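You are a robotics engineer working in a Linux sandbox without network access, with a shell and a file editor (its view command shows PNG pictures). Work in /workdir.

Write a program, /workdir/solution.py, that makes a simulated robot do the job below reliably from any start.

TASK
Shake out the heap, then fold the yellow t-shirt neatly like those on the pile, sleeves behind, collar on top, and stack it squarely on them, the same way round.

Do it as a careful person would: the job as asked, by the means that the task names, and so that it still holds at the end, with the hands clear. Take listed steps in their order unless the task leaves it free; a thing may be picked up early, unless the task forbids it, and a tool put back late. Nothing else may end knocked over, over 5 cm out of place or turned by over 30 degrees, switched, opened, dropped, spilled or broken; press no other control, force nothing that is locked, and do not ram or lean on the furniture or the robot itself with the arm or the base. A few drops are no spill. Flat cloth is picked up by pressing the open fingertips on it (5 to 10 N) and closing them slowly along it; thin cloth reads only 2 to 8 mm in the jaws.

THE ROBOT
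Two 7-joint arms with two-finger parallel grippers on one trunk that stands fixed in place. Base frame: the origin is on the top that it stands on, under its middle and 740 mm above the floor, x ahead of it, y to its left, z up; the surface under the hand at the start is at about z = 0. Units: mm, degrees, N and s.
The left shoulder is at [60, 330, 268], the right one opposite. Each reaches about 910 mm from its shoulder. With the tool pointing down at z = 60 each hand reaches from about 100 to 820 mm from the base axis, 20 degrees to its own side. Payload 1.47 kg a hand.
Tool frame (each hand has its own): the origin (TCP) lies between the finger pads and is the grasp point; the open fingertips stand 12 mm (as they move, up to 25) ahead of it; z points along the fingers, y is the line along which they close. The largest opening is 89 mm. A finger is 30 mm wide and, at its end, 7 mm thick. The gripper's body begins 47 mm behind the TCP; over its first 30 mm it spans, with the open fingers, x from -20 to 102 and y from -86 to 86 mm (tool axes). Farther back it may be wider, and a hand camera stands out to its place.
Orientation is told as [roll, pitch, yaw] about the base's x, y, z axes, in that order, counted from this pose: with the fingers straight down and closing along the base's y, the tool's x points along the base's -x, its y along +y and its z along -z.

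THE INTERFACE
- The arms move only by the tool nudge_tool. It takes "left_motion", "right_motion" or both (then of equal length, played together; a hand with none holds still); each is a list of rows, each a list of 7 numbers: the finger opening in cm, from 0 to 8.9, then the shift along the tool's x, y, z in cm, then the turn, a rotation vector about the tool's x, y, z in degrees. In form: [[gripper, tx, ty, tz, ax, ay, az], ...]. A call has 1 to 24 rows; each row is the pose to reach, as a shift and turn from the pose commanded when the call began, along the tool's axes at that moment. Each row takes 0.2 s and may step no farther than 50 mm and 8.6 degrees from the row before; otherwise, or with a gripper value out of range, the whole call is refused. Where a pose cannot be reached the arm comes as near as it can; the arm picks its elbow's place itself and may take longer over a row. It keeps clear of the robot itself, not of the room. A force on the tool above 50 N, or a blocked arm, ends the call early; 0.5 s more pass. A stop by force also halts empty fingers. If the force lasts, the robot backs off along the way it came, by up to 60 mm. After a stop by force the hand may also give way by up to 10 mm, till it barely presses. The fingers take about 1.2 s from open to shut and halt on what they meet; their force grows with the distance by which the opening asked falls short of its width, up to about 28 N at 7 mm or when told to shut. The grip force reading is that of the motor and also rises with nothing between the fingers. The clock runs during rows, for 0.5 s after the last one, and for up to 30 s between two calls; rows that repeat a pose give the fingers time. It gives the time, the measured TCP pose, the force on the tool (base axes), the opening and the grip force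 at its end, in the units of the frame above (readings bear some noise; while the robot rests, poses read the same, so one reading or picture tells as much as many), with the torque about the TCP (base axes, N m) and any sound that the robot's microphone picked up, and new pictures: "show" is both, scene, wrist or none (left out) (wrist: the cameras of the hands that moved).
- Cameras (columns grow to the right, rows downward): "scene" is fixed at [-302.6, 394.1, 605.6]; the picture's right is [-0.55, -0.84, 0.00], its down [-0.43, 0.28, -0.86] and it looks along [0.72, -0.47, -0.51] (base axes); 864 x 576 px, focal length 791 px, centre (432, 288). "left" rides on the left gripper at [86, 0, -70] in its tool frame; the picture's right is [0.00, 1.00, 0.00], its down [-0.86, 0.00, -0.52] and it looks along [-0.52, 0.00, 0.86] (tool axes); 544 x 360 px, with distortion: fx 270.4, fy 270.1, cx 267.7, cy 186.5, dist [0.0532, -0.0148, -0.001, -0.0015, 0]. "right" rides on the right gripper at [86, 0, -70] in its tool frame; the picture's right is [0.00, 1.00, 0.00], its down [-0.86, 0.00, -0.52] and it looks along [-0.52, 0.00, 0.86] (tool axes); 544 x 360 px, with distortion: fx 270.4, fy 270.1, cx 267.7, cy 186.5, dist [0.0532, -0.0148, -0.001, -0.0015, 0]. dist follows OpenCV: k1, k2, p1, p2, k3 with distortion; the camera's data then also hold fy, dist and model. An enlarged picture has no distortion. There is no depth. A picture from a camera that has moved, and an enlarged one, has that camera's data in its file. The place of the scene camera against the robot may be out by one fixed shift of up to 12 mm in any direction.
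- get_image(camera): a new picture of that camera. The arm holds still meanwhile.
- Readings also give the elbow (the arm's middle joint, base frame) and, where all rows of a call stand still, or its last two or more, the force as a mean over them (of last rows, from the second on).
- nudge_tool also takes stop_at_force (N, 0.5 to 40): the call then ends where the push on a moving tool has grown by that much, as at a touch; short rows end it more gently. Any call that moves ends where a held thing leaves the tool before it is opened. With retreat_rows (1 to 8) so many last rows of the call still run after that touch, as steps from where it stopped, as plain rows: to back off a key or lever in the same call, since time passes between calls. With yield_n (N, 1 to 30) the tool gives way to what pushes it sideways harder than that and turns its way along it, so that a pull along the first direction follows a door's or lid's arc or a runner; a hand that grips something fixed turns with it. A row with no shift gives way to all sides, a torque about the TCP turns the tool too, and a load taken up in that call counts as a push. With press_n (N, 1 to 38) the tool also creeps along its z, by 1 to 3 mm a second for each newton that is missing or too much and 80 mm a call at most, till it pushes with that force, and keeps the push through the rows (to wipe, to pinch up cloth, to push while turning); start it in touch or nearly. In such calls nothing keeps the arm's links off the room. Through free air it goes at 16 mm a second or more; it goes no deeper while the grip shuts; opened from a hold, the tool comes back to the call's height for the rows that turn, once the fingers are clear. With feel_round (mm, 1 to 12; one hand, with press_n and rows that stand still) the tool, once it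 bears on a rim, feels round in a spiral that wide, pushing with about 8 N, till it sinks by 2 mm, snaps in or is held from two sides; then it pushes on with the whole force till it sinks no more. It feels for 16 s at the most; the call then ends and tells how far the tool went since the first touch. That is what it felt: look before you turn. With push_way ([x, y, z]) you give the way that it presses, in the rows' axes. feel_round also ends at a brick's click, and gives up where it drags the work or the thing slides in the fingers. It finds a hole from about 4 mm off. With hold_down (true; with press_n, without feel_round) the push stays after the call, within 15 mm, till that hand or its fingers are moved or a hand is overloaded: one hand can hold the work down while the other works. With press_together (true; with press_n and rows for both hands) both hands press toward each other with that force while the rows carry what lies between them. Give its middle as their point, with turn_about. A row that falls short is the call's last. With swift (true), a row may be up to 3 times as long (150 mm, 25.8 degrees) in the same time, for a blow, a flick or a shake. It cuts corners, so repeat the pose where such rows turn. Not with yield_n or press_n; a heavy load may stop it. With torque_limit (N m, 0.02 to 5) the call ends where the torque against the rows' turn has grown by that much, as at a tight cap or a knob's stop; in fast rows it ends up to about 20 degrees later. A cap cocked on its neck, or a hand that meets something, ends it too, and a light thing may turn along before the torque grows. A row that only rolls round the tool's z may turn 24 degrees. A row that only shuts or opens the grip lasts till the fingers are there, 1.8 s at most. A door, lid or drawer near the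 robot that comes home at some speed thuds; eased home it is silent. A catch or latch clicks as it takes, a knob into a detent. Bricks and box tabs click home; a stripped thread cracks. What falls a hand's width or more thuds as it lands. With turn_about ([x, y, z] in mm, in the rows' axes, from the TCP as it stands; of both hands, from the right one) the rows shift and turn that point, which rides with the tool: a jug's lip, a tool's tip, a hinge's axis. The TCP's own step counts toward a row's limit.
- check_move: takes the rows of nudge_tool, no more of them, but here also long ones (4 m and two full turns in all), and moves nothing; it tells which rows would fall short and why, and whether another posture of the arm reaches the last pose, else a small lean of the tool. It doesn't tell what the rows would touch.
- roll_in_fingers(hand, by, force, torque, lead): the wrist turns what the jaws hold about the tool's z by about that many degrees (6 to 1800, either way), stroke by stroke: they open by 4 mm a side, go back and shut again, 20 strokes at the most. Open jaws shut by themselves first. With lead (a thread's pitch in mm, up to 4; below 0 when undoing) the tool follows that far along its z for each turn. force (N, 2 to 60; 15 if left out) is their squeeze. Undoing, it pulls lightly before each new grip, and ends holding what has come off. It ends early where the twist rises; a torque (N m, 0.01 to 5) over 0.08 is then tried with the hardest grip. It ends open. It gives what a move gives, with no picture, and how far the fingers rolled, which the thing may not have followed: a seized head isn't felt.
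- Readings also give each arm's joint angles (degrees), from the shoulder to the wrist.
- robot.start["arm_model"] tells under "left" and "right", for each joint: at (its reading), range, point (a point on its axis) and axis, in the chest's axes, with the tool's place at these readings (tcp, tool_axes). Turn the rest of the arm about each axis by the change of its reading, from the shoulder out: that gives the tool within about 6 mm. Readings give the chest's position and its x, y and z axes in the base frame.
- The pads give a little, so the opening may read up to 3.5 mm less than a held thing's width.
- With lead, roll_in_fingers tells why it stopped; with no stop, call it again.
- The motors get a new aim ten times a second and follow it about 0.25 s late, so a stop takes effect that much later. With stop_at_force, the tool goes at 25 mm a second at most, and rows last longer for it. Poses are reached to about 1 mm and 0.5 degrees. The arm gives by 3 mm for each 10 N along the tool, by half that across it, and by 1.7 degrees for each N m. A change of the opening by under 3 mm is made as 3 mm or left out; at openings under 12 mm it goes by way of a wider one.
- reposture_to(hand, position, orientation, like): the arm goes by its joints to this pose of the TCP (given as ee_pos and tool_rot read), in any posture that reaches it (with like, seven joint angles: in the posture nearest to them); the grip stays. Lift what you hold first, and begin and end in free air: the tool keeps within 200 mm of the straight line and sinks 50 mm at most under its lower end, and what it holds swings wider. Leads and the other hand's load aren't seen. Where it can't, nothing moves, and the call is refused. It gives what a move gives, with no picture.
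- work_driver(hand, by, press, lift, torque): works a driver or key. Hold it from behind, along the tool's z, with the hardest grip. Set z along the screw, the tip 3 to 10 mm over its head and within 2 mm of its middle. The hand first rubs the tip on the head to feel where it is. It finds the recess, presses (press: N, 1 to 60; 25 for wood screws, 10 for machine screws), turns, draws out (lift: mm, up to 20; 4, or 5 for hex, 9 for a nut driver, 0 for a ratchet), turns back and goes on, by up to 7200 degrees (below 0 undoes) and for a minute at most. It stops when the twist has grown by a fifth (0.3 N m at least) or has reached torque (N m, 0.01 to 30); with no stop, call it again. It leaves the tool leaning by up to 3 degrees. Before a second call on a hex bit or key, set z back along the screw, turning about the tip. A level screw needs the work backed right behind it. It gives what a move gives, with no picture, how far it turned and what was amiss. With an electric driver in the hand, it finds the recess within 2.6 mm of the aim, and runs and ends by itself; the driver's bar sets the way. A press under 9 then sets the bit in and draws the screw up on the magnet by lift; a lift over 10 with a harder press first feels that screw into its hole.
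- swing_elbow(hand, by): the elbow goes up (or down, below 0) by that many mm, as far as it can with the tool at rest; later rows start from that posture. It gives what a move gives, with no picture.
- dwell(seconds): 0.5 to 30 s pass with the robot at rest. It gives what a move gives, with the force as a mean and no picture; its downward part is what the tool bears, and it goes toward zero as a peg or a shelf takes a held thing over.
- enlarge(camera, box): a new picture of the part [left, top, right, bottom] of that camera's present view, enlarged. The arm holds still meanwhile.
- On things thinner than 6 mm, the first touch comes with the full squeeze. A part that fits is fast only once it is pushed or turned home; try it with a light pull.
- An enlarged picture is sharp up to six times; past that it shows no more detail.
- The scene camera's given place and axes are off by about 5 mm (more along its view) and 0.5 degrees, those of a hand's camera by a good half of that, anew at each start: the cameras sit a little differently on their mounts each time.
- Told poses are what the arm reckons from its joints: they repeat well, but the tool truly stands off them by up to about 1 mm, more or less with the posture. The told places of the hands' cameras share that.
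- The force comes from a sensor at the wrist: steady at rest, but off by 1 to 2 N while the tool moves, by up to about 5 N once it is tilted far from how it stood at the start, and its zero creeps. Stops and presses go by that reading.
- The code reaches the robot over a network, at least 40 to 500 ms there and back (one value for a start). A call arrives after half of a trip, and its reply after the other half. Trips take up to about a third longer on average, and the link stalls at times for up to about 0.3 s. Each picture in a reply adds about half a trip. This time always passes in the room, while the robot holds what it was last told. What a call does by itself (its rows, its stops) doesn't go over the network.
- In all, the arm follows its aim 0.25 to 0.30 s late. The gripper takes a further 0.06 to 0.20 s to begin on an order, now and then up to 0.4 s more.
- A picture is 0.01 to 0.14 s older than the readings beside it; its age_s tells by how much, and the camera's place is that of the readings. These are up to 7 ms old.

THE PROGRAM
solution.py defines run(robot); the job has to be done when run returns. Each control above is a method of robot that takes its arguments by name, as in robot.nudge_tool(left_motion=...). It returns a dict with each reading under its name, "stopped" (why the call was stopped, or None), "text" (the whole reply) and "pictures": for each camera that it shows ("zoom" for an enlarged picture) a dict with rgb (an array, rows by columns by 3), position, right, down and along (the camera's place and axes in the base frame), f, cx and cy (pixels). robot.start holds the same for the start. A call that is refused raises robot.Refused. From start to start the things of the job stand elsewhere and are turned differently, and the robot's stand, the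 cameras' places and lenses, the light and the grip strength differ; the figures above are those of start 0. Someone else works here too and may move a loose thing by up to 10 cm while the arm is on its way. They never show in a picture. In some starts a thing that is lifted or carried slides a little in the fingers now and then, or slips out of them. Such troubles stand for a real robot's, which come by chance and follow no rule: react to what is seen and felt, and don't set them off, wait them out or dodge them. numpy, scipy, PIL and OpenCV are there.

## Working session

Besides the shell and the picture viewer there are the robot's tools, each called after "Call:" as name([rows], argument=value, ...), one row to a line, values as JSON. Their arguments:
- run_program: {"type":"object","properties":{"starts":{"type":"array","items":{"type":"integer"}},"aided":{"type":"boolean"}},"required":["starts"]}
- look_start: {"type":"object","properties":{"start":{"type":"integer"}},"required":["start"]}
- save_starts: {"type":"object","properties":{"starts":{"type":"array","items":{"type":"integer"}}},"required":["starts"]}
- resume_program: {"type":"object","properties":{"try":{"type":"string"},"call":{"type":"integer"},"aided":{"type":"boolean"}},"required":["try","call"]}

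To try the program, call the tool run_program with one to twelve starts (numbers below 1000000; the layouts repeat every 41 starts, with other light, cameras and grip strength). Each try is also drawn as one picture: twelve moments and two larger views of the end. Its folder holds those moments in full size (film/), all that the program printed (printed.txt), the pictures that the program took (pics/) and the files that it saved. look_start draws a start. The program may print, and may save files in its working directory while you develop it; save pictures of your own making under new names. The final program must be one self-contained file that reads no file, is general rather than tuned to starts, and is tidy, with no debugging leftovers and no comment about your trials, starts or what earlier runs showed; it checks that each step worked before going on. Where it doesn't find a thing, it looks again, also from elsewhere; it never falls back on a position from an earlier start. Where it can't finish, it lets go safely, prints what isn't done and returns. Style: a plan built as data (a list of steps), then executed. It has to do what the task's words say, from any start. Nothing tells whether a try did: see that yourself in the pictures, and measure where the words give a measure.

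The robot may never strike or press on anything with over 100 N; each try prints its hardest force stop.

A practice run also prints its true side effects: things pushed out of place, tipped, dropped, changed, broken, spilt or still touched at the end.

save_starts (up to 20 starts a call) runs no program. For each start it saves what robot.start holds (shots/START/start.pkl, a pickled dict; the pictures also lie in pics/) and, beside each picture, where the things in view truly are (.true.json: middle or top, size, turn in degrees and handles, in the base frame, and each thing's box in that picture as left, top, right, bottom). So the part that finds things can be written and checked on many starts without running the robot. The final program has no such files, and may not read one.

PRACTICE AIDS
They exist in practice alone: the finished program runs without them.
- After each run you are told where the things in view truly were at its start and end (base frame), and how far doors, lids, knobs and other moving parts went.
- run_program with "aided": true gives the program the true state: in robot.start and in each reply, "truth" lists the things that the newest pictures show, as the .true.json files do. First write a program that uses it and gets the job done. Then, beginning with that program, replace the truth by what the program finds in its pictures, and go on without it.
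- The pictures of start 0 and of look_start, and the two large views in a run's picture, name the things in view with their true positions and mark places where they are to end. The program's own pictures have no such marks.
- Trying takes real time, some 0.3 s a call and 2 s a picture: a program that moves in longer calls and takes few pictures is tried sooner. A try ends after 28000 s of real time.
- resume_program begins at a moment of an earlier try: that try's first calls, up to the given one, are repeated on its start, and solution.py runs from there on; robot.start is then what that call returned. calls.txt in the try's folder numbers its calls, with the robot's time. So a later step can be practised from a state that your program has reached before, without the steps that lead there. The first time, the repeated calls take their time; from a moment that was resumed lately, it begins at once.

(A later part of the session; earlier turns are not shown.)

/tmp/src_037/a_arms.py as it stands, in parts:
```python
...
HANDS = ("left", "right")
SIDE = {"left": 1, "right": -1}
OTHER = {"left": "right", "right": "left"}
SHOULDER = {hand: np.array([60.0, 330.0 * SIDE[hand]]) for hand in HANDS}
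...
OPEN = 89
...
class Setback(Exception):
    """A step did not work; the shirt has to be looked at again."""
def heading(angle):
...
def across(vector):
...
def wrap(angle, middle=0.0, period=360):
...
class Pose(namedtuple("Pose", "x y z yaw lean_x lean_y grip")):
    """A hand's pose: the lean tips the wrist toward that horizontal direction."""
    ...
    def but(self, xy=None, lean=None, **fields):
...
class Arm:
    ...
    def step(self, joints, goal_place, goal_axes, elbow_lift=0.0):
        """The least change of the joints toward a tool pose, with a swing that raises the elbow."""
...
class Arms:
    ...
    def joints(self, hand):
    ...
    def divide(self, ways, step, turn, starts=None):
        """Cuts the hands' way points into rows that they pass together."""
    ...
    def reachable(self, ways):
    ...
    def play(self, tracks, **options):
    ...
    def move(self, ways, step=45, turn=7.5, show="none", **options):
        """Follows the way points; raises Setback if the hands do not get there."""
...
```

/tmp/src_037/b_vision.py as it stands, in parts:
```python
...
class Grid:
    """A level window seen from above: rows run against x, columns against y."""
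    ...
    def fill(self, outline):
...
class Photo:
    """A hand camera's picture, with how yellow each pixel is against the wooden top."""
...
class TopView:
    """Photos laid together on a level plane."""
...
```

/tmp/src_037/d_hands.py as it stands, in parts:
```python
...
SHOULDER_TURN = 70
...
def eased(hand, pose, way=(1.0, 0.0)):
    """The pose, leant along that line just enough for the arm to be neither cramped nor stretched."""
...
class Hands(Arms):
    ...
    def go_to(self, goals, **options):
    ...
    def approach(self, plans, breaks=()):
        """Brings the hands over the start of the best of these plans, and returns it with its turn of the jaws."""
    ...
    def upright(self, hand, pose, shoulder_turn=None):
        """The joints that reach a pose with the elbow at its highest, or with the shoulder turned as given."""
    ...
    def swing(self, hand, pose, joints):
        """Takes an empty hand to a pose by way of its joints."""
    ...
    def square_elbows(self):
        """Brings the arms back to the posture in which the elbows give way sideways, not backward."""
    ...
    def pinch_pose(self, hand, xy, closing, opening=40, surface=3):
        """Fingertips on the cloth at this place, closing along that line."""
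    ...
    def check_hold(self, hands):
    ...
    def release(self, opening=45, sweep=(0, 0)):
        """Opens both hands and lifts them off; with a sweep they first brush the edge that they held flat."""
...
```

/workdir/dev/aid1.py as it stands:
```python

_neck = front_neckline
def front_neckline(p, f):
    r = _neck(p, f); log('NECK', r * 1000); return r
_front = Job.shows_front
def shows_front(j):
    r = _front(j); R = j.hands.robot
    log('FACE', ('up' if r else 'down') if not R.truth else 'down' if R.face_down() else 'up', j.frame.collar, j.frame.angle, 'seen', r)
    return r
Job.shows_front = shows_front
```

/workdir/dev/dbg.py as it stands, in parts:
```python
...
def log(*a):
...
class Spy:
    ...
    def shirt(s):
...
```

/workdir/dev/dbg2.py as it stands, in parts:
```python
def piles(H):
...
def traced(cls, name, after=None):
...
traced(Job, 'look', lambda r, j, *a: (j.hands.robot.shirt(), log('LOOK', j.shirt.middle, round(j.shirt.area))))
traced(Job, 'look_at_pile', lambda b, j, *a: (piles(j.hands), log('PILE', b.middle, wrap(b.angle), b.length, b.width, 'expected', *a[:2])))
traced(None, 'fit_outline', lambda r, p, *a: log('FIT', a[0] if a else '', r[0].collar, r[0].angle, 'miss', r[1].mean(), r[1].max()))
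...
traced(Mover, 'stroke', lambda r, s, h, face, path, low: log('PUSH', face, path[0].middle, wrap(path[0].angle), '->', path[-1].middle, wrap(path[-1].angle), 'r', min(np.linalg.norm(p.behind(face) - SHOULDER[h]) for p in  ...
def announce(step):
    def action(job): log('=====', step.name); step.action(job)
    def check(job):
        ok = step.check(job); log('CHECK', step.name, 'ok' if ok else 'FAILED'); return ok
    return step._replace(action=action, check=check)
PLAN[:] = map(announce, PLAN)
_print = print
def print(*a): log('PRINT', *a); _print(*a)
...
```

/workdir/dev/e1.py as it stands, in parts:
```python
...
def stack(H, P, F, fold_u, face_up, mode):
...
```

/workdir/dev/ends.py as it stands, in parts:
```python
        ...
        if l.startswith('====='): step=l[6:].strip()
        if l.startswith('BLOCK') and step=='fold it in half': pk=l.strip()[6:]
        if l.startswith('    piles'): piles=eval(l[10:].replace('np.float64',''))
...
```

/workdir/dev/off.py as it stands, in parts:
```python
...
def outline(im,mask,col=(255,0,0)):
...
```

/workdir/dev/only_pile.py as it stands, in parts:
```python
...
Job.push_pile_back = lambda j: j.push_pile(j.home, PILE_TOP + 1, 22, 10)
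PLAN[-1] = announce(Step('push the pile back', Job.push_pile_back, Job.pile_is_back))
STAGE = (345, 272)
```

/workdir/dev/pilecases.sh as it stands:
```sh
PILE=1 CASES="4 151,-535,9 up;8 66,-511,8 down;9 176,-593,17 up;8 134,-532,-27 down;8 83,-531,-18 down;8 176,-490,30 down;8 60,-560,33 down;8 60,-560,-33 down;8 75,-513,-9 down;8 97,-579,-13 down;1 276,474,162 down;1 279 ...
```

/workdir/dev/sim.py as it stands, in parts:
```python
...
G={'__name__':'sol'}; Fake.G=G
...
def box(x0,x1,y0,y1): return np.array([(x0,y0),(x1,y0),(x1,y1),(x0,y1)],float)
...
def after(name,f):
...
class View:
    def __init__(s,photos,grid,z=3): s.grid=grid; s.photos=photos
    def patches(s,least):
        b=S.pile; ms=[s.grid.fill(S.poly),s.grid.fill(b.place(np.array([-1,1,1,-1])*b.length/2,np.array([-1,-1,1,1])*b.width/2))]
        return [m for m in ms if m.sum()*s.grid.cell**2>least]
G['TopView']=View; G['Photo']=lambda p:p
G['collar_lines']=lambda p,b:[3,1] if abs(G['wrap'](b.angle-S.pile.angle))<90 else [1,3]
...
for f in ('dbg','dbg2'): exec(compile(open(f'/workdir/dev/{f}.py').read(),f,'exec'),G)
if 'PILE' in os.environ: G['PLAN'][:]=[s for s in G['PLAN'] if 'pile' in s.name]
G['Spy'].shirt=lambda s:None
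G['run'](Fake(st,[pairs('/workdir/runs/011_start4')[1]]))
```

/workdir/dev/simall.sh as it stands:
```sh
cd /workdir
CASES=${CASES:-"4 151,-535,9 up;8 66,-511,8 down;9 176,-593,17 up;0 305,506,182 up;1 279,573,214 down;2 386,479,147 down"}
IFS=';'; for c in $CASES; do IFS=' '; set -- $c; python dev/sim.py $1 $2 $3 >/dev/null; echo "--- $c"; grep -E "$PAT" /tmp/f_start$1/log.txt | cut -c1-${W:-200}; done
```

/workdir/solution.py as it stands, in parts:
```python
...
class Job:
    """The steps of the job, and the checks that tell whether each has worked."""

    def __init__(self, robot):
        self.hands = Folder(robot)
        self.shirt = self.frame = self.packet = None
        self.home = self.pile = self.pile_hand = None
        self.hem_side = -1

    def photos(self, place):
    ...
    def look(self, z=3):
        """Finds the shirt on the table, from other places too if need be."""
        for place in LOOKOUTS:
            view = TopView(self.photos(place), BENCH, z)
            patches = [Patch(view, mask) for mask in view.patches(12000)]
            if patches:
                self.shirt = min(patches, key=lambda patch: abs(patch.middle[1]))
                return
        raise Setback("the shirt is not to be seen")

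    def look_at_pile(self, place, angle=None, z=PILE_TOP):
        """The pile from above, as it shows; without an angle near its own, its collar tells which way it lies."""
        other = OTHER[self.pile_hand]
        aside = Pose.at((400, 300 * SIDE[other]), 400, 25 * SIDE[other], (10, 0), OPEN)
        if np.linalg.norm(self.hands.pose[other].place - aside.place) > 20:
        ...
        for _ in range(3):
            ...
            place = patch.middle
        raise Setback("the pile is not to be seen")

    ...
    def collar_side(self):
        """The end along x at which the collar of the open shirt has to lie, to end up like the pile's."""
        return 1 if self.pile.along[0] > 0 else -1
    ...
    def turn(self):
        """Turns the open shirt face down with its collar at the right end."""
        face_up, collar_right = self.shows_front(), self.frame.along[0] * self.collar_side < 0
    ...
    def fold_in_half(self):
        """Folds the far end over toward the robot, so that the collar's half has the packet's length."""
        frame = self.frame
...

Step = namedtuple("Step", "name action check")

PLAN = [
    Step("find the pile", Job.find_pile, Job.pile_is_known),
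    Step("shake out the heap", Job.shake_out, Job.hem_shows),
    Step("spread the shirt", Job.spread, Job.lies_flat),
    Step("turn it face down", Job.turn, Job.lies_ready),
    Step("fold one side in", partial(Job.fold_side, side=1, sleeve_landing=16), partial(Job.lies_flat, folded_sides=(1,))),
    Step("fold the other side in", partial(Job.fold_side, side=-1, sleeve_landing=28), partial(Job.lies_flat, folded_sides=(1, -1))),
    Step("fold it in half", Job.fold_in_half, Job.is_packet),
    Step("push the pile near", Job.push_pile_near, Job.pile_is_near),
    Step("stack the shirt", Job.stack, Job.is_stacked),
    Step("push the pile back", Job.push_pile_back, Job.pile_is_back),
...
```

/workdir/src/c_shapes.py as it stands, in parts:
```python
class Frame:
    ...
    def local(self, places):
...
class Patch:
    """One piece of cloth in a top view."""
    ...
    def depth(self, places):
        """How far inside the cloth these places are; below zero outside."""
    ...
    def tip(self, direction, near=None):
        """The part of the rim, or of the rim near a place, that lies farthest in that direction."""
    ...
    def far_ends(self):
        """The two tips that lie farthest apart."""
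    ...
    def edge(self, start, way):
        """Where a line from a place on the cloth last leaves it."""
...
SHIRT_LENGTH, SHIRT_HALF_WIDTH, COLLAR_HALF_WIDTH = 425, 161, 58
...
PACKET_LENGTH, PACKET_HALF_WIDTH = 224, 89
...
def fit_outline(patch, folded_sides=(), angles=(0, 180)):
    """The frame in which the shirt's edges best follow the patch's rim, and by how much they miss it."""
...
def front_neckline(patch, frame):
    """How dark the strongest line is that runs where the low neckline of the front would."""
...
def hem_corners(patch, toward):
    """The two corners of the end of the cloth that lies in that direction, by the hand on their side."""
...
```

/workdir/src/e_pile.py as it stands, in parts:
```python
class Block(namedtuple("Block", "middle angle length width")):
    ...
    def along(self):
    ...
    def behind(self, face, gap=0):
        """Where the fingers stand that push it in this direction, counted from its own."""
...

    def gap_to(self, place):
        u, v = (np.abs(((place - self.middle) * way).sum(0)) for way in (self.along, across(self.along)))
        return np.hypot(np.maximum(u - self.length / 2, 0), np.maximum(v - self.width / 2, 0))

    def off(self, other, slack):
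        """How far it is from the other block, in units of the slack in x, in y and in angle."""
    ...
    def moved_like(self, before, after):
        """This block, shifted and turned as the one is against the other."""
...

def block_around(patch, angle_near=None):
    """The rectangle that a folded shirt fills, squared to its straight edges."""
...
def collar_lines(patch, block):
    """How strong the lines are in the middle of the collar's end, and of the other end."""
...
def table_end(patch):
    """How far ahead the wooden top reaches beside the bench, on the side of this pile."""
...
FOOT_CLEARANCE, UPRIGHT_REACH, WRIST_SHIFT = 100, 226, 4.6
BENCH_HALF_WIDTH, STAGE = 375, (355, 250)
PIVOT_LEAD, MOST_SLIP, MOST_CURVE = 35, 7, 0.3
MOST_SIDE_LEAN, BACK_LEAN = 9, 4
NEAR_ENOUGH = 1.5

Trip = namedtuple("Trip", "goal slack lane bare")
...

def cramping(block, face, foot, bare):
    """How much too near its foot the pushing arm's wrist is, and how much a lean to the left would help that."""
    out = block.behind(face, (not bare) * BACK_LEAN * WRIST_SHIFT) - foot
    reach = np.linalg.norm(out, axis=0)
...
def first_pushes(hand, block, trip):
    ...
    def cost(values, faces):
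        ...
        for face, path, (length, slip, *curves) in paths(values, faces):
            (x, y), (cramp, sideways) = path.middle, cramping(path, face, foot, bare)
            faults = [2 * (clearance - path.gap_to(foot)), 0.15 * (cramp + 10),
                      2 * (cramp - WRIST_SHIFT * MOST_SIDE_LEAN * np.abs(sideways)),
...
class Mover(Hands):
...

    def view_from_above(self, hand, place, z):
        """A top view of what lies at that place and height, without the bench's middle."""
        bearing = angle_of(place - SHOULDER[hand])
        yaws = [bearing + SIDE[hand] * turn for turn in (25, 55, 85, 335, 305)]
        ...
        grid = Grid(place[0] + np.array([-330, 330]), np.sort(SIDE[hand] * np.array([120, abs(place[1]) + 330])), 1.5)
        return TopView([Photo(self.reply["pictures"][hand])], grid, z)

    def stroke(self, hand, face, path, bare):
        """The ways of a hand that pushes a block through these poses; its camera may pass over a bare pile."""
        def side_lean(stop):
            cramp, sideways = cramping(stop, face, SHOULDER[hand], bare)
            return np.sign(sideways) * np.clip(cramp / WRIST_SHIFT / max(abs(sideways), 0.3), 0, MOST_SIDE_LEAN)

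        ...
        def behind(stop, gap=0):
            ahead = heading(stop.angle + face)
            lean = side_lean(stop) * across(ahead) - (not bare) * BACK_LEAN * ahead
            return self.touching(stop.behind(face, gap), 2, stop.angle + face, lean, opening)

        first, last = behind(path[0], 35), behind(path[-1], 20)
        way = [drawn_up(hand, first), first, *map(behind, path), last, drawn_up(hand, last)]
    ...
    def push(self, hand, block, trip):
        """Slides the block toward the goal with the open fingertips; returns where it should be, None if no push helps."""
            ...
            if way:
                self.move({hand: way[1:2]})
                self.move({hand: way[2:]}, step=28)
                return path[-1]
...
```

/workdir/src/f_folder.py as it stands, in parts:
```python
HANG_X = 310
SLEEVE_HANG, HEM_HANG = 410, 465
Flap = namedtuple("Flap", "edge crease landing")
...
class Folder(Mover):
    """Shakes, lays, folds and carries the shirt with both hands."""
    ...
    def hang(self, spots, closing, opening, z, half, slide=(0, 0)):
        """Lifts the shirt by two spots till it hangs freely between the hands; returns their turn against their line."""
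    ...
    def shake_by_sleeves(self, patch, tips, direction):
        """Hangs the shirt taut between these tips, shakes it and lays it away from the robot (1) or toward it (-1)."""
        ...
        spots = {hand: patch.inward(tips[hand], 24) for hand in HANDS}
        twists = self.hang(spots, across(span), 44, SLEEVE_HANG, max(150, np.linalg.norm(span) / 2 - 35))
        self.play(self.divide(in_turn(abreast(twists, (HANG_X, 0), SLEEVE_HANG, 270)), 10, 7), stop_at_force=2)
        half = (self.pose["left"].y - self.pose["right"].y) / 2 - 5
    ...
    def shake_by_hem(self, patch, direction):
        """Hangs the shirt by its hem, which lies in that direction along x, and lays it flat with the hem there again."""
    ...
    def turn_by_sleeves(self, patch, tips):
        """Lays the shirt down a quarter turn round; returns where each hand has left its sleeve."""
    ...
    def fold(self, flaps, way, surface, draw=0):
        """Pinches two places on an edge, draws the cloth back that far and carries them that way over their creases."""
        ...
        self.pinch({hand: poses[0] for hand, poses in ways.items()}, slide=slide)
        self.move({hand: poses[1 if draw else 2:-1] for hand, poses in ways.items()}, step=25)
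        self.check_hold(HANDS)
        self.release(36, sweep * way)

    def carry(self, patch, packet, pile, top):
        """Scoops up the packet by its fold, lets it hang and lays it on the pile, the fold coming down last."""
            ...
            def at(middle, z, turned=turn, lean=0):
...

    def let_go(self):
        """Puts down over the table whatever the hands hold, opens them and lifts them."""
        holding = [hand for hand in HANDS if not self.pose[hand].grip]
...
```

```bash
cd /workdir && cat > dev/edit.py <<'EOF'
def sub(p, *pairs):
    s=open('/workdir/'+p).read()
    for old,new in pairs:
        assert s.count(old)==1,(p,old,s.count(old))
        s=s.replace(old,new)
    open('/workdir/'+p,'w').write(s)
EOF
PYTHONPATH=dev python - <<'EOF'
from edit import sub
sub('src/e_pile.py',
('''def cramping(block, face, foot, bare):''','''def cramping(block, face, foot, bare, gap):'''),
('''block.behind(face, (not bare) * BACK_LEAN * WRIST_SHIFT) - foot''','''block.behind(face, gap + (not bare) * BACK_LEAN * WRIST_SHIFT) - foot'''),
('''cramping(path, face, foot, bare)
''','''cramping(path, face, foot, bare, RUN_UP * np.eye(11, 1))
'''),
('''MOST_SIDE_LEAN, BACK_LEAN = 9, 4
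''','''MOST_SIDE_LEAN, BACK_LEAN, RUN_UP = 9, 4, 25
'''),
('''        def side_lean(stop):
            cramp, sideways = cramping(stop, face, SHOULDER[hand], bare)
''','''        def side_lean(stop, gap=0):
            cramp, sideways = cramping(stop, face, SHOULDER[hand], bare, gap)
'''),
('''lean = side_lean(stop) * across(ahead)''','''lean = side_lean(stop, gap) * across(ahead)'''),
('''behind(path[0], 35), behind(path[-1], 20)''','''behind(path[0], RUN_UP), behind(path[-1], 20)'''),
('''            if way:
                self.move({hand: way[1:2]})''','''            if way and self.reachable({hand: way[1:]}):
                self.move({hand: way[1:2]})'''),
('''    def view_from_above(self, hand, place, z):
        """A top view of what lies at that place and height, without the bench's middle."""
''','''    def stand_aside(self, hand):
        aside = Pose.at((400, 300 * SIDE[hand]), 400, 25 * SIDE[hand], (10, 0), OPEN)
        if np.linalg.norm(self.pose[hand].place - aside.place) > 20:
            self.go_to({hand: aside})

    def view_from_above(self, hand, place, z):
        """A top view of what lies at that place and height, without the bench's middle."""
        self.stand_aside(OTHER[hand])
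'''),
)
sub('src/f_folder.py',
('''        twists = self.hang(spots, across(span), 44, SLEEVE_HANG, max(150, np.linalg.norm(span) / 2 - 35))
''','''        twists = self.hang(spots, across(span), 44, SLEEVE_HANG, max(125, np.linalg.norm(span) / 2 - 35))
'''),
('''    def let_go(self):
''','''    def gather(self, spot, side):
        """Lifts the cloth at this spot with one hand and draws it out across the bench, coming from that side."""
        hand = "left" if spot[1] > 0 else "right"
        self.stand_aside(OTHER[hand])
        plans = []
        for closing in heading(np.arange(0, 180, 45)).T:
            pinch = self.pinch_pose(hand, spot, closing, 44)
            places = [(*spot, 200), (HANG_X, 0, 450), (420, 110 * side, 400), (220, -30 * side, 50)]
            plans.append({hand: [pinch, *(eased(hand, Pose(*place, pinch.yaw, 0, 0, 0)) for place in places)]})
        way = self.approach(plans)[hand]
        self.play(self.divide({hand: way[:1]}, 10, 7), stop_at_force=3)
        self.pinch({hand: self.pose[hand]})
        self.move({hand: way[1:]}, step=35)
        self.check_hold([hand])
        self.release()

    def let_go(self):
'''),
)
EOF
cat > src/g_job.py <<'EOF'


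BENCH = Grid((20, 620), (-390, 390), 1.5)
ROOM = Grid((-150, 620), (-800, 800), 4)
LOOKOUTS = ((330, 110), (260, 200), (400, 280))
PILE_TOP, STACK_TOP, PILE_SIZE = 42, 62, {"length": 217, "width": 176}
STAGE_SLACK, HOME_SLACK = (45, 25, 9), (24, 24, 12)
HALF_FOLD_X = 342
MOST_PUSHES, MOST_SETBACKS = 6, 14


def lookout(hand, place=LOOKOUTS[0]):
    return Pose.at((place[0], SIDE[hand] * place[1]), 440, 0, (26, 0), OPEN)


def by_hands(tips):
    return dict(zip(HANDS, sorted(tips, key=lambda tip: -tip[1])))


class Job:
    """The steps of the job, and the checks that tell whether each has worked."""

    def __init__(self, robot):
        self.hands = Folder(robot)
        self.shirt = self.frame = self.packet = self.stack = None
        self.pile = self.pile_hand = self.home = self.lane = None
        self.hem_side, self.last_corner = -1, None

    def photos(self, place):
        hands = self.hands
        for hand in HANDS:
            if abs(hands.pose[hand].y) > 350 or abs(hands.joints(hand)[0] - SHOULDER_TURN) > 110:
                hands.swing(hand, lookout(hand), hands.upright(hand, lookout(hand), SHOULDER_TURN))
        hands.go_to({hand: lookout(hand, place) for hand in HANDS}, show="wrist")
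        photos = [Photo(hands.reply["pictures"][hand]) for hand in HANDS]
        hands.square_elbows()
        return photos

    def look(self, z=3):
        """Finds the shirt on the table, from other places too if need be; it stays None if there is none."""
        self.shirt = None
        for place in LOOKOUTS:
            view = TopView(self.photos(place), BENCH, z)
            view.cloth &= ~BENCH.fill(self.pile.outline(25))
            patches = [Patch(view, mask) for mask in view.patches(12000)]
            if patches:
                self.shirt = min(patches, key=lambda patch: abs(patch.middle[1]))
                return
        raise Setback("the shirt is not to be seen")

    def pile_patch(self, place, z):
        """The pile from straight above, from a second and a third place if it does not show whole."""
        for shift in ((0, 0), (50, 30), (-40, -30)):
            view = self.hands.view_from_above(self.pile_hand, place + shift, z)
            patch = min((Patch(view, mask) for mask in view.patches(15000)), default=None,
                        key=lambda patch: np.linalg.norm(patch.middle - place))
            if patch and patch.area > 30000 and np.linalg.norm(patch.middle - place) < 70:
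                return patch
            place = patch.middle if patch else place
        raise Setback("the pile is not to be seen")

    def look_at_pile(self):
        patch = self.pile_patch(self.pile.middle, STACK_TOP if self.stack else PILE_TOP)
        block = block_around(patch, self.pile.angle)
        self.pile = (block.moved_like(self.stack.block, self.stack.pile) if self.stack else block)._replace(**PILE_SIZE)

    def find_pile(self):
        for place in LOOKOUTS:
            view = TopView(self.photos(place), ROOM, PILE_TOP)
            middles = [ROOM.places(mask).mean(0) for mask in view.patches(8000)]
            if len(middles) > 1:
                middle = max(middles, key=lambda middle: abs(middle[1]))
                self.pile_hand = "left" if middle[1] > 0 else "right"
                patch = self.pile_patch(middle, PILE_TOP)
                block = block_around(patch)
                near, far = collar_lines(patch, block)
                self.pile = block._replace(angle=block.angle + 180 * (far > near), **PILE_SIZE)
                self.lane = table_end(patch) - 55
                return

    def pile_is_known(self):
        return self.pile is not None

    @property
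    def collar_side(self):
        """The end along x at which the collar of the open shirt has to lie, to end up like the pile's."""
        return 1 if self.pile.along[0] > 0 else -1

    def shake_out(self):
        """Shakes the shirt by its farthest tips; where that has not opened it, by the corners that hung lowest."""
        self.look()
        ends = self.shirt.far_ends()
        if self.lies_flat():
            ends = list(self.sleeve_tips().values())
        elif self.last_corner is not None:
            ends = self.shirt.tip(self.last_corner - self.shirt.middle, self.last_corner), self.shirt.tip((-1, 0))
        self.last_corner = None
        self.hands.shake_by_sleeves(self.shirt, by_hands(ends), 1)
        self.hem_side, self.last_corner = -1, self.hands.pose["left" if ends[1][1] > ends[0][1] else "right"].xy
        self.look()

    def hem_shows(self):
        corners = hem_corners(self.shirt, np.array([self.hem_side, 0.0]))
        return 265 < np.linalg.norm(corners["left"] - corners["right"]) < 350

    def spread(self):
        self.last_corner = None
        self.hands.shake_by_hem(self.shirt, self.hem_side)
        self.look()

    def lies_flat(self, folded_sides=()):
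        frame, misses = fit_outline(self.shirt, folded_sides, (90 + 90 * self.collar_side,) if folded_sides else (0, 180))
        if misses.mean() > 7 or misses.max() > 30:
            return False
        self.frame = frame
        return True

    def sleeve_tips(self):
        return by_hands(self.shirt.tip(side * self.frame.side, self.frame.place(130, side * 200)) for side in (1, -1))

    def shows_front(self):
        return front_neckline(self.shirt, self.frame) > 0.018

    def turn(self):
        """Turns the open shirt face down with its collar at the right end."""
        face_up, collar_right = self.shows_front(), self.frame.along[0] * self.collar_side < 0
        if collar_right and not face_up:
            return
        tips = self.sleeve_tips()
        if collar_right == face_up:
            left_at = self.hands.turn_by_sleeves(self.shirt, tips)
            self.look()
            tips = {OTHER[hand]: self.shirt.tip(left_at[hand] - left_at[OTHER[hand]], left_at[hand]) for hand in HANDS}
        self.hands.shake_by_sleeves(self.shirt, tips, self.collar_side)
        self.hem_side = -self.collar_side
        self.look()
        if self.hem_shows():
            self.spread()

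    def lies_ready(self):
        return self.lies_flat() and self.frame.along[0] * self.collar_side < 0 and not self.shows_front()

    def fold_side(self, side, sleeve_landing):
        frame, outward = self.frame, side * self.frame.side
        sleeve = np.clip(frame.local(self.shirt.tip(outward, frame.place(130, side * 200)))[0], 90, 150) - 15
        flaps = [Flap(self.shirt.edge(frame.place(u), outward), frame.place(u, side * (PACKET_HALF_WIDTH + bend)), landing)
                 for u, bend, landing in ((sleeve, 9, sleeve_landing), (SHIRT_LENGTH - 28, 6, 14))]
        self.hands.fold(flaps, -outward, 3)
        self.look(8)

    def fold_in_half(self):
        """Folds the far end over toward the robot, so that the collar's half has the packet's length."""
        frame = self.frame
        way = frame.along * self.collar_side
        crease = frame.place(frame.local(self.shirt.tip(-frame.along))[0] + PACKET_LENGTH + 3 * self.collar_side)
        flaps = [Flap(self.shirt.edge(frame.place(200, v), -way), crease, 26) for v in (70, -70)]
        self.hands.fold(flaps, way, 8, np.clip(HALF_FOLD_X - crease[0], 0, 60))
        self.look(22)

    def is_packet(self):
        packet = self.packet = block_around(self.shirt, 0)
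        return (190 < packet.length < 250 and abs(packet.width - 2 * PACKET_HALF_WIDTH) < 22
                and self.shirt.area > 0.82 * packet.length * packet.width)

    def stage(self):
        side = SIDE[self.pile_hand]
        return self.pile._replace(middle=np.multiply(STAGE, [1, side]), angle=wrap(3 * side, self.pile.angle, 180))

    def push_pile(self, goal, slack):
        """Pushes the pile toward a goal, looking after each push, till it is there or no push would help."""
        for _ in range(MOST_PUSHES):
            trip = Trip(goal, slack, max(self.lane, self.home.middle[0] + 15), not self.stack)
            end = self.pile.off(goal, slack) > 1 and self.hands.push(self.pile_hand, self.pile, trip)
            if not end:
                return
            self.pile = end
            self.look_at_pile()

    def push_pile_near(self):
        self.look_at_pile()
        self.home = self.home or self.pile
        self.push_pile(self.stage(), STAGE_SLACK)
        self.look(22)

    def both_are_ready(self):
        return self.pile.off(self.stage(), STAGE_SLACK) < NEAR_ENOUGH and self.is_packet()

    def stack_packet(self):
        self.hands.carry(self.shirt, self.packet, self.pile, PILE_TOP)
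        self.look_at_stack()

    def look_at_stack(self):
        patch = self.pile_patch(self.pile.middle, STACK_TOP)
        self.stack = Stack(block_around(patch, self.pile.angle), self.pile, self.pile.gap_to(patch.rim.T).max())

    def is_stacked(self):
        return self.stack is not None and self.stack.overhang < 32

    def push_pile_back(self):
        self.look_at_pile()
        self.push_pile(self.home, HOME_SLACK)

    def pile_is_home(self):
        return self.home is None or self.pile.off(self.home, HOME_SLACK) < NEAR_ENOUGH

    def gather(self):
        """Takes the shirt up wherever it lies, from the pile too, and lays it across the bench."""
        spot = self.shirt.places[self.shirt.depth(self.shirt.places).argmax()] if self.shirt else self.pile.middle
        self.stack = self.last_corner = None
        self.hands.gather(spot, -SIDE[self.pile_hand])
        self.look()

    def lies_clear(self):
        return self.pile.gap_to(self.shirt.rim.T).min() > 35


Step = namedtuple("Step", "name action check")

FIND = Step("find the pile", Job.find_pile, Job.pile_is_known)
FOLD = [
    Step("shake out the heap", Job.shake_out, Job.hem_shows),
    Step("spread the shirt", Job.spread, Job.lies_flat),
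    Step("turn it face down", Job.turn, Job.lies_ready),
    Step("fold one side in", partial(Job.fold_side, side=1, sleeve_landing=16), partial(Job.lies_flat, folded_sides=(1,))),
    Step("fold the other side in", partial(Job.fold_side, side=-1, sleeve_landing=28),
         partial(Job.lies_flat, folded_sides=(1, -1))),
    Step("fold it in half", Job.fold_in_half, Job.is_packet),
    Step("push the pile near", Job.push_pile_near, Job.both_are_ready),
    Step("stack the shirt", Job.stack_packet, Job.is_stacked),
]
PUT_BACK = Step("push the pile back", Job.push_pile_back, Job.pile_is_home)
GATHER = Step("gather the shirt up", Job.gather, Job.lies_clear)
PLAN = [FIND, *FOLD, PUT_BACK]


def attempt(job, step):
    """Does a step and tells whether it has worked; if not, the hands are left empty."""
    try:
        step.action(job)
        if step.check(job):
            return True
        print(f"{step.name}: it has not come out right")
    except (Setback, job.hands.robot.Refused) as setback:
        print(f"{step.name}: {setback}")
        job.hands.let_go()
    return False


def steps_left(job, failed, stuck):
    """The plan from here on, by a fresh look at how far the job has come; when stuck, the folding begins anew."""
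    if not job.pile_is_known():
        return PLAN
    if not job.is_stacked():
        with suppress(Setback, job.hands.robot.Refused):
            job.look(8)
        if not job.shirt and not job.pile_is_home():
            with suppress(Setback, job.hands.robot.Refused):
                job.look_at_stack()
    if job.is_stacked():
        return [PUT_BACK]
    done = max((k for k, step in enumerate(FOLD, 1) if job.shirt and not stuck and step.check(job)), default=0)
    clearing = []
    if done < 6 and not job.pile_is_home():
        clearing = [PUT_BACK] if job.shirt and job.lies_clear() else [GATHER, PUT_BACK]
        done = 0
    elif failed is FOLD[0] and job.shirt and job.last_corner is None:
        clearing = [GATHER] * (done == 0)
    return [*clearing, *FOLD[done:], PUT_BACK]


def run(robot):
    job, steps, failures = Job(robot), PLAN, [None]
    while steps and len(failures) <= MOST_SETBACKS:
        if attempt(job, steps[0]):
            steps = steps[1:]
        else:
            failures.append(steps[0])
            steps = steps_left(job, steps[0], failures[-1] is failures[-2])
    if steps:
        if not job.pile_is_home() and attempt(job, PUT_BACK):
            steps = steps[:-1]
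        print("Not done:", ", ".join(step.name for step in steps))
EOF
PYTHONPATH=dev python - <<'EOF'
from edit import sub
sub('src/e_pile.py',
('''    def gap_to(self, place):
        u, v = (np.abs(((place - self.middle) * way).sum(0)) for way in (self.along, across(self.along)))
        return np.hypot(np.maximum(u - self.length / 2, 0), np.maximum(v - self.width / 2, 0))
''','''    def outline(self, margin):
        return self.place((self.length / 2 + margin) * np.array([1, 1, -1, -1]), (self.width / 2 + margin) * np.array([1, -1, -1, 1]))

    def gap_to(self, place):
        (x, y), (cos, sin) = (place[0] - self.middle[0], place[1] - self.middle[1]), self.along
        return np.hypot(np.maximum(np.abs(x * cos + y * sin) - self.length / 2, 0),
                        np.maximum(np.abs(y * cos - x * sin) - self.width / 2, 0))
'''),
('''def block_around(patch''','''Stack = namedtuple("Stack", "block pile overhang")


def block_around(patch'''),
)
EOF
```

```text
(no output)
```

```bash
cd /workdir && PYTHONPATH=dev python - <<'EOF'
from edit import sub
s=open('/workdir/src/g_job.py').read()
i=s.index('def steps_left'); 
s=s[:i]+'''def steps_left(job, failed, stuck):
    """The plan from here on, by a fresh look at how far the job has come; when stuck, the folding begins anew."""
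    if not job.pile_is_known():
        return PLAN
    job.survey()
    if job.is_stacked():
        return [PUT_BACK]
    tried = FOLD[:FOLD.index(failed) + 1] if job.shirt and failed in FOLD and not stuck else []
    done = max((number for number, step in enumerate(tried, 1) if step.check(job)), default=0)
    if PUSH_NEAR in FOLD[done + 1:] and not job.pile_is_home():
        return [*([] if job.shirt and job.lies_clear() else [GATHER]), PUT_BACK, *PLAN[1:]]
    if failed is FOLD[0] and stuck and job.shirt and job.last_corner is None:
        return [GATHER, *PLAN[1:]]
    return PLAN[1 + done:]


def run(robot):
    job, steps, failures = Job(robot), PLAN, [None]
    while steps and len(failures) <= MOST_SETBACKS:
        if attempt(job, steps[0]):
            steps = steps[1:]
        else:
            failures.append(steps[0])
            steps = steps_left(job, steps[0], failures[-1] is failures[-2])
    if job.pile_is_home() or attempt(job, PUT_BACK):
        steps = [step for step in steps if step is not PUT_BACK]
    for step in steps:
        print("Not done:", step.name)
'''
open('/workdir/src/g_job.py','w').write(s)
sub('src/g_job.py',
('''        self.push_pile(self.stage(), STAGE_SLACK)
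        self.look(22)
''','''        self.push_pile(self.stage(), STAGE_SLACK)
'''),
('''    def stack_packet(self):
''','''    def stack_packet(self):
        self.look(22)
        if not self.is_packet():
            raise Setback("the packet has come undone")
'''),
('''    def gather(self):
''','''    def survey(self):
        """Looks for the shirt on the table, and else on the pile."""
        with suppress(Setback, self.hands.robot.Refused):
            if not self.is_stacked():
                self.look(8)
        with suppress(Setback, self.hands.robot.Refused):
            if not (self.shirt or self.stack or self.pile_is_home()):
                self.look_at_stack()

    def gather(self):
'''),
('''FIND = Step("find the pile", Job.find_pile, Job.pile_is_known)
''','''PUSH_NEAR = Step("push the pile near", Job.push_pile_near, Job.both_are_ready)
PUT_BACK = Step("push the pile back", Job.push_pile_back, Job.pile_is_home)
GATHER = Step("gather the shirt up", Job.gather, Job.lies_clear)
'''),
('''    Step("push the pile near", Job.push_pile_near, Job.both_are_ready),
    Step("stack''','''    PUSH_NEAR,
    Step("stack'''),
(''']
PUT_BACK = Step("push the pile back", Job.push_pile_back, Job.pile_is_home)
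GATHER = Step("gather the shirt up", Job.gather, Job.lies_clear)
PLAN = [FIND, *FOLD, PUT_BACK]''',''']
PLAN = [Step("find the pile", Job.find_pile, Job.pile_is_known), *FOLD, PUT_BACK]'''),
)
sub('src/f_folder.py',
('''step=25)
        self.move({hand: [pose.but(grip=34)]''','''step=25)
        self.check_hold(HANDS)
        self.move({hand: [pose.but(grip=34)]'''))
sub('dev/dbg2.py',
('''traced(Job, 'look_at_pile', lambda b, j, *a: (piles(j.hands), log('PILE', b.middle, wrap(b.angle), b.length, b.width, 'expected', *a[:2])))''',
'''traced(Job, 'look_at_pile', lambda b, j, *a: (piles(j.hands), log('PILE', j.pile.middle, wrap(j.pile.angle))))
traced(Job, 'find_pile', lambda b, j, *a: (piles(j.hands), j.pile and log('PILE', j.pile.middle, wrap(j.pile.angle), 'lane', j.lane)))
traced(Job, 'look_at_stack', lambda b, j, *a: (piles(j.hands), log('STACK', j.stack.block.middle, wrap(j.stack.block.angle), *j.stack.block[2:], 'over', *j.stack[2:])))
traced(Job, 'is_packet', lambda b, j: log('PACKET', b, j.packet.length, j.packet.width, 100 * j.shirt.area / j.packet.length / j.packet.width))
traced(None, 'steps_left', lambda r, j, f, s: log('LEFT', s, [x.name for x in r][:3], len(r)))'''),
('''def announce(step):
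    def action(job): log('=====', step.name); step.action(job)
    def check(job):
        ok = step.check(job); log('CHECK', step.name, 'ok' if ok else 'FAILED'); return ok
    return step._replace(action=action, check=check)
PLAN[:] = map(announce, PLAN)
''','''_attempt = attempt
def attempt(job, step):
    log('=====', step.name); ok = _attempt(job, step); log('CHECK', step.name, 'ok' if ok else 'FAILED'); return ok
'''))
sub('dev/sim.py',
('''    def __init__(s,photos,grid,z=3): s.grid=grid; s.photos=photos
''','''    def __init__(s,photos,grid,z=3): s.grid=grid; s.photos=photos; s.cloth=np.ones(grid.x.shape,bool)
'''),
('''        return [m for m in ms if m.sum()''','''        ms=[m&s.cloth for m in ms]
        return [m for m in ms if m.sum()'''),
('''G['TopView']=View;''','''G['table_end']=lambda p:480 if y>0 else 330
def ca(r,*a): S.poly=box(900,901,0,1)
after('carry',ca)
G['TopView']=View;'''),
('''if 'PILE' in os.environ: G['PLAN'][:]=[s for s in G['PLAN'] if 'pile' in s.name]''',
'''if 'PILE' in os.environ:
    G['PLAN'][:]=[s for s in G['PLAN'] if 'pile' in s.name]; Job.is_packet=lambda j:True; G['MOST_SETBACKS']=1
    G['PLAN'].insert(2,G['Step']('stack',lambda j:(ca(0),j.look_at_stack()),lambda j:True))'''))
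EOF
time PAT='why|PRINT|FAILED|room |Error|END|LEFT' bash dev/simall.sh 2>&1 | tail -40
```

```text
--- 4 151,-535,9 up
END
--- 8 66,-511,8 down
    room -13 [(0, 'right', 'rear', -13, [4, 0], [-81, -531, 20, -352, 0, 0, 72], [-118, -13, -10, 174, -7, 19, 52])]
    swing room -13 [-101.0, -24.0, 0.0, 111.0, 7.0, 120.0, -165.0] [-117.0, -26.0, -0.0, 152.0, -9.0, 71.0, 59.0]
END
--- 9 176,-593,17 up
END
--- 0 305,506,182 up
END
--- 1 279,573,214 down
END
--- 2 386,479,147 down
END
real	0m34.388s
user	0m34.944s
sys	0m0.538s
```

```bash
cd /workdir && time N=140 bash dev/pilecases.sh 2>&1
```

```text
--- 4 151,-535,9 up
PUSH 0 [150.7, -534.9] 8.8 -> [271.3, -520.4] 10.5 r 226.0
PUSH 90 [271.3, -520.5] 10.4 -> [335.3, -244.9] -4.3 r 238.0
PUSH 270 [335.3, -245.3] -4.6 -> [219.8, -554.9] -11.8 r 219.4
PUSH 180 [219.8, -555.0] -11.6 -> [150.9, -535.0] 8.7 r 282.9
--- 8 66,-511,8 down
PUSH 0 [66.0, -510.8] 7.8 -> [265.8, -503.7] 5.6 r 196.2
    room -13 [(0, 'right', 'rear', -13, [4, 0], [-81, -531, 20, -352, 0, 0, 72], [-118, -13, -10, 174, -7, 19, 52])]
    swing room -13 [-101.0, -24.0, 0.0, 111.0, 7.0, 120.0, -165.0] [-117.0, -26.0, -0.0, 152.0, -9.0, 71.0, 59.0]
PUSH 90 [265.8, -504.0] 5.6 -> [333.7, -248.7] -4.3 r 235.9
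PUSH 270 [333.7, -248.5] -4.3 -> [213.3, -552.3] -21.8 r 229.7
PUSH 180 [213.4, -552.7] -21.6 -> [65.9, -510.8] 7.6 r 208.7
--- 9 176,-593,17 up
PUSH 0 [175.7, -593.2] 17.0 -> [240.7, -570.6] 0.4 r 248.3
PUSH 90 [240.7, -570.7] 0.9 -> [336.5, -247.3] -4.1 r 240.2
PUSH 270 [336.5, -247.5] -4.1 -> [233.5, -589.3] 2.3 r 222.4
PUSH 180 [233.5, -589.5] 2.6 -> [175.8, -593.3] 16.9 r 326.2
--- 8 134,-532,-27 down
PUSH 90 [134.0, -532.6] -26.8 -> [355.6, -248.6] -3.2 r 196.8
PUSH 270 [355.6, -249.0] -3.0 -> [177.7, -562.2] -32.5 r 225.9
PUSH 180 [177.7, -561.8] -32.7 -> [134.0, -532.7] -26.8 r 317.3
--- 8 83,-531,-18 down
PUSH 0 [83.2, -531.0] -17.9 -> [245.3, -569.2] 1.9 r 188.3
PUSH 90 [245.1, -569.3] 2.0 -> [334.9, -247.4] -4.8 r 238.4
PUSH 270 [334.2, -247.5] -4.9 -> [212.7, -563.3] -19.5 r 230.3
PUSH 180 [212.0, -563.0] -19.9 -> [83.2, -531.1] -17.9 r 277.4
--- 8 176,-490,30 down
PUSH 0 [176.0, -490.1] 29.9 -> [384.9, -325.4] 21.0 r 202.2
PUSH 90 [385.0, -325.1] 21.1 -> [355.3, -249.9] -2.7 r 291.3
PUSH 270 [355.3, -249.7] -2.9 -> [266.8, -488.7] 0.8 r 212.8
PUSH 180 [266.4, -489.0] 0.9 -> [174.8, -490.8] 27.9 r 246.6
--- 8 60,-560,33 down
PUSH 0 [60.0, -560.3] 33.0 -> [264.4, -508.4] 5.4 r 202.5
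PUSH 90 [264.4, -508.5] 5.6 -> [334.3, -247.0] -4.3 r 237.6
PUSH 270 [334.3, -247.0] -4.3 -> [221.0, -558.6] -10.9 r 221.0
PUSH 180 [221.0, -558.7] -10.8 -> [60.5, -561.4] 31.7 r 197.2
--- 8 60,-560,-33 down
PUSH 0 [60.0, -560.2] -32.9 -> [178.8, -624.7] -12.9 r 193.2
    swing room 5 [-101.0, -15.0, 0.0, 104.0, 7.0, 119.0, -164.0] [-118.0, -36.0, -0.0, 158.0, -10.0, 78.0, 99.0]
PUSH 90 [178.8, -624.8] -13.0 -> [337.3, -250.3] -4.6 r 237.4
PUSH 270 [337.3, -250.5] -4.8 -> [123.4, -613.3] -40.1 r 235.5
PUSH 180 [123.1, -613.1] -40.1 -> [60.1, -560.2] -32.9 r 314.9
--- 8 75,-513,-9 down
PUSH 0 [74.6, -513.6] -8.8 -> [255.9, -534.7] 9.0 r 196.6
    room -5 [(0, 'right', 'rear', -5, [4, 0], [-72, -492, 24, -369, -1, -4, 70], [-121, -21, -10, 178, -13, 27, 70])]
    swing room -4 [-98.0, -24.0, 0.0, 111.0, 7.0, 120.0, -165.0] [-118.0, -33.0, -0.0, 156.0, -11.0, 76.0, 75.0]
PUSH 90 [255.9, -534.8] 9.2 -> [333.7, -248.6] -4.1 r 234.3
PUSH 270 [333.7, -248.5] -4.3 -> [213.5, -552.1] -19.4 r 225.5
PUSH 180 [213.5, -552.3] -19.5 -> [74.6, -513.7] -8.7 r 244.3
--- 8 97,-579,-13 down
PUSH 0 [96.8, -579.0] -13.5 -> [176.2, -604.2] -16.6 r 235.5
PUSH 90 [176.2, -604.5] -16.6 -> [333.8, -249.1] -4.4 r 235.7
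PUSH 270 [333.8, -249.5] -4.3 -> [157.7, -618.1] -28.6 r 236.2
PUSH 180 [157.8, -618.5] -28.4 -> [96.7, -579.2] -13.5 r 319.2
--- 1 276,474,162 down
PUSH 180 [276.0, 474.0] 162.1 -> [384.1, 438.2] 161.2 r 206.9
PUSH 90 [383.7, 438.1] 161.3 -> [355.0, 250.1] -177.0 r 290.6
PUSH 270 [355.0, 250.1] -177.0 -> [347.0, 459.7] 168.4 r 267.9
PUSH 0 [347.1, 459.3] 168.6 -> [275.9, 473.9] 162.1 r 349.8
--- 1 279,573,214 down
PUSH 90 [278.6, 573.0] -145.9 -> [355.4, 249.8] -177.0 r 290.8
PUSH 270 [355.2, 249.8] -177.0 -> [278.7, 573.1] -145.9 r 305.1
--- 1 279,480,214 down
PUSH 90 [278.6, 480.1] -145.9 -> [355.0, 249.9] -177.1 r 285.1
PUSH 270 [354.9, 249.9] -177.0 -> [278.8, 480.1] -145.9 r 284.1
--- 1 279,480,147 down
PUSH 180 [279.2, 479.5] 146.9 -> [384.2, 422.0] 161.9 r 236.2
PUSH 90 [384.2, 422.0] 162.1 -> [355.0, 249.9] -177.0 r 290.5
PUSH 270 [354.8, 249.9] -177.0 -> [363.7, 440.1] 156.8 r 263.6
PUSH 0 [363.4, 440.0] 156.9 -> [279.3, 479.6] 146.9 r 333.1
--- 1 390,573,214 down
    swing room 9 [71.0, -3.0, -40.0, 84.0, 13.0, 120.0, -144.0] [-45.0, 24.0, 1.0, 56.0, 10.0, 127.0, -158.0]
PUSH 0 [390.0, 572.9] -145.9 -> [283.3, 505.2] -155.5 r 404.8
PUSH 90 [283.2, 504.7] -155.5 -> [355.3, 249.9] -177.0 r 286.6
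PUSH 270 [355.1, 249.9] -177.0 -> [330.0, 561.9] -163.5 r 302.5
PUSH 180 [329.7, 561.9] -163.4 -> [389.8, 572.8] -145.9 r 248.2
PUSH 180 [329.7, 561.9] -163.4 -> [384.0, 584.5] -148.9 r 248.2
--- 1 390,573,147 down
    swing room 8 [71.0, -3.0, -40.0, 84.0, 13.0, 120.0, -144.0] [-45.0, 24.0, 1.0, 56.0, 10.0, 127.0, -158.0]
PUSH 90 [390.5, 572.9] 147.0 -> [354.7, 250.0] -177.0 r 288.5
PUSH 270 [354.5, 250.0] -177.0 -> [390.3, 572.8] 147.0 r 268.2
real	0m52.438s
user	0m54.501s
sys	0m1.100s
```

```bash
cd /workdir
cat src/[a-y]_*.py dev/dbg.py dev/dbg2.py dev/aid1.py > solution.py; python -m pyflakes solution.py 2>&1 | head
```

```text
python3.13: No module named pyflakes
```

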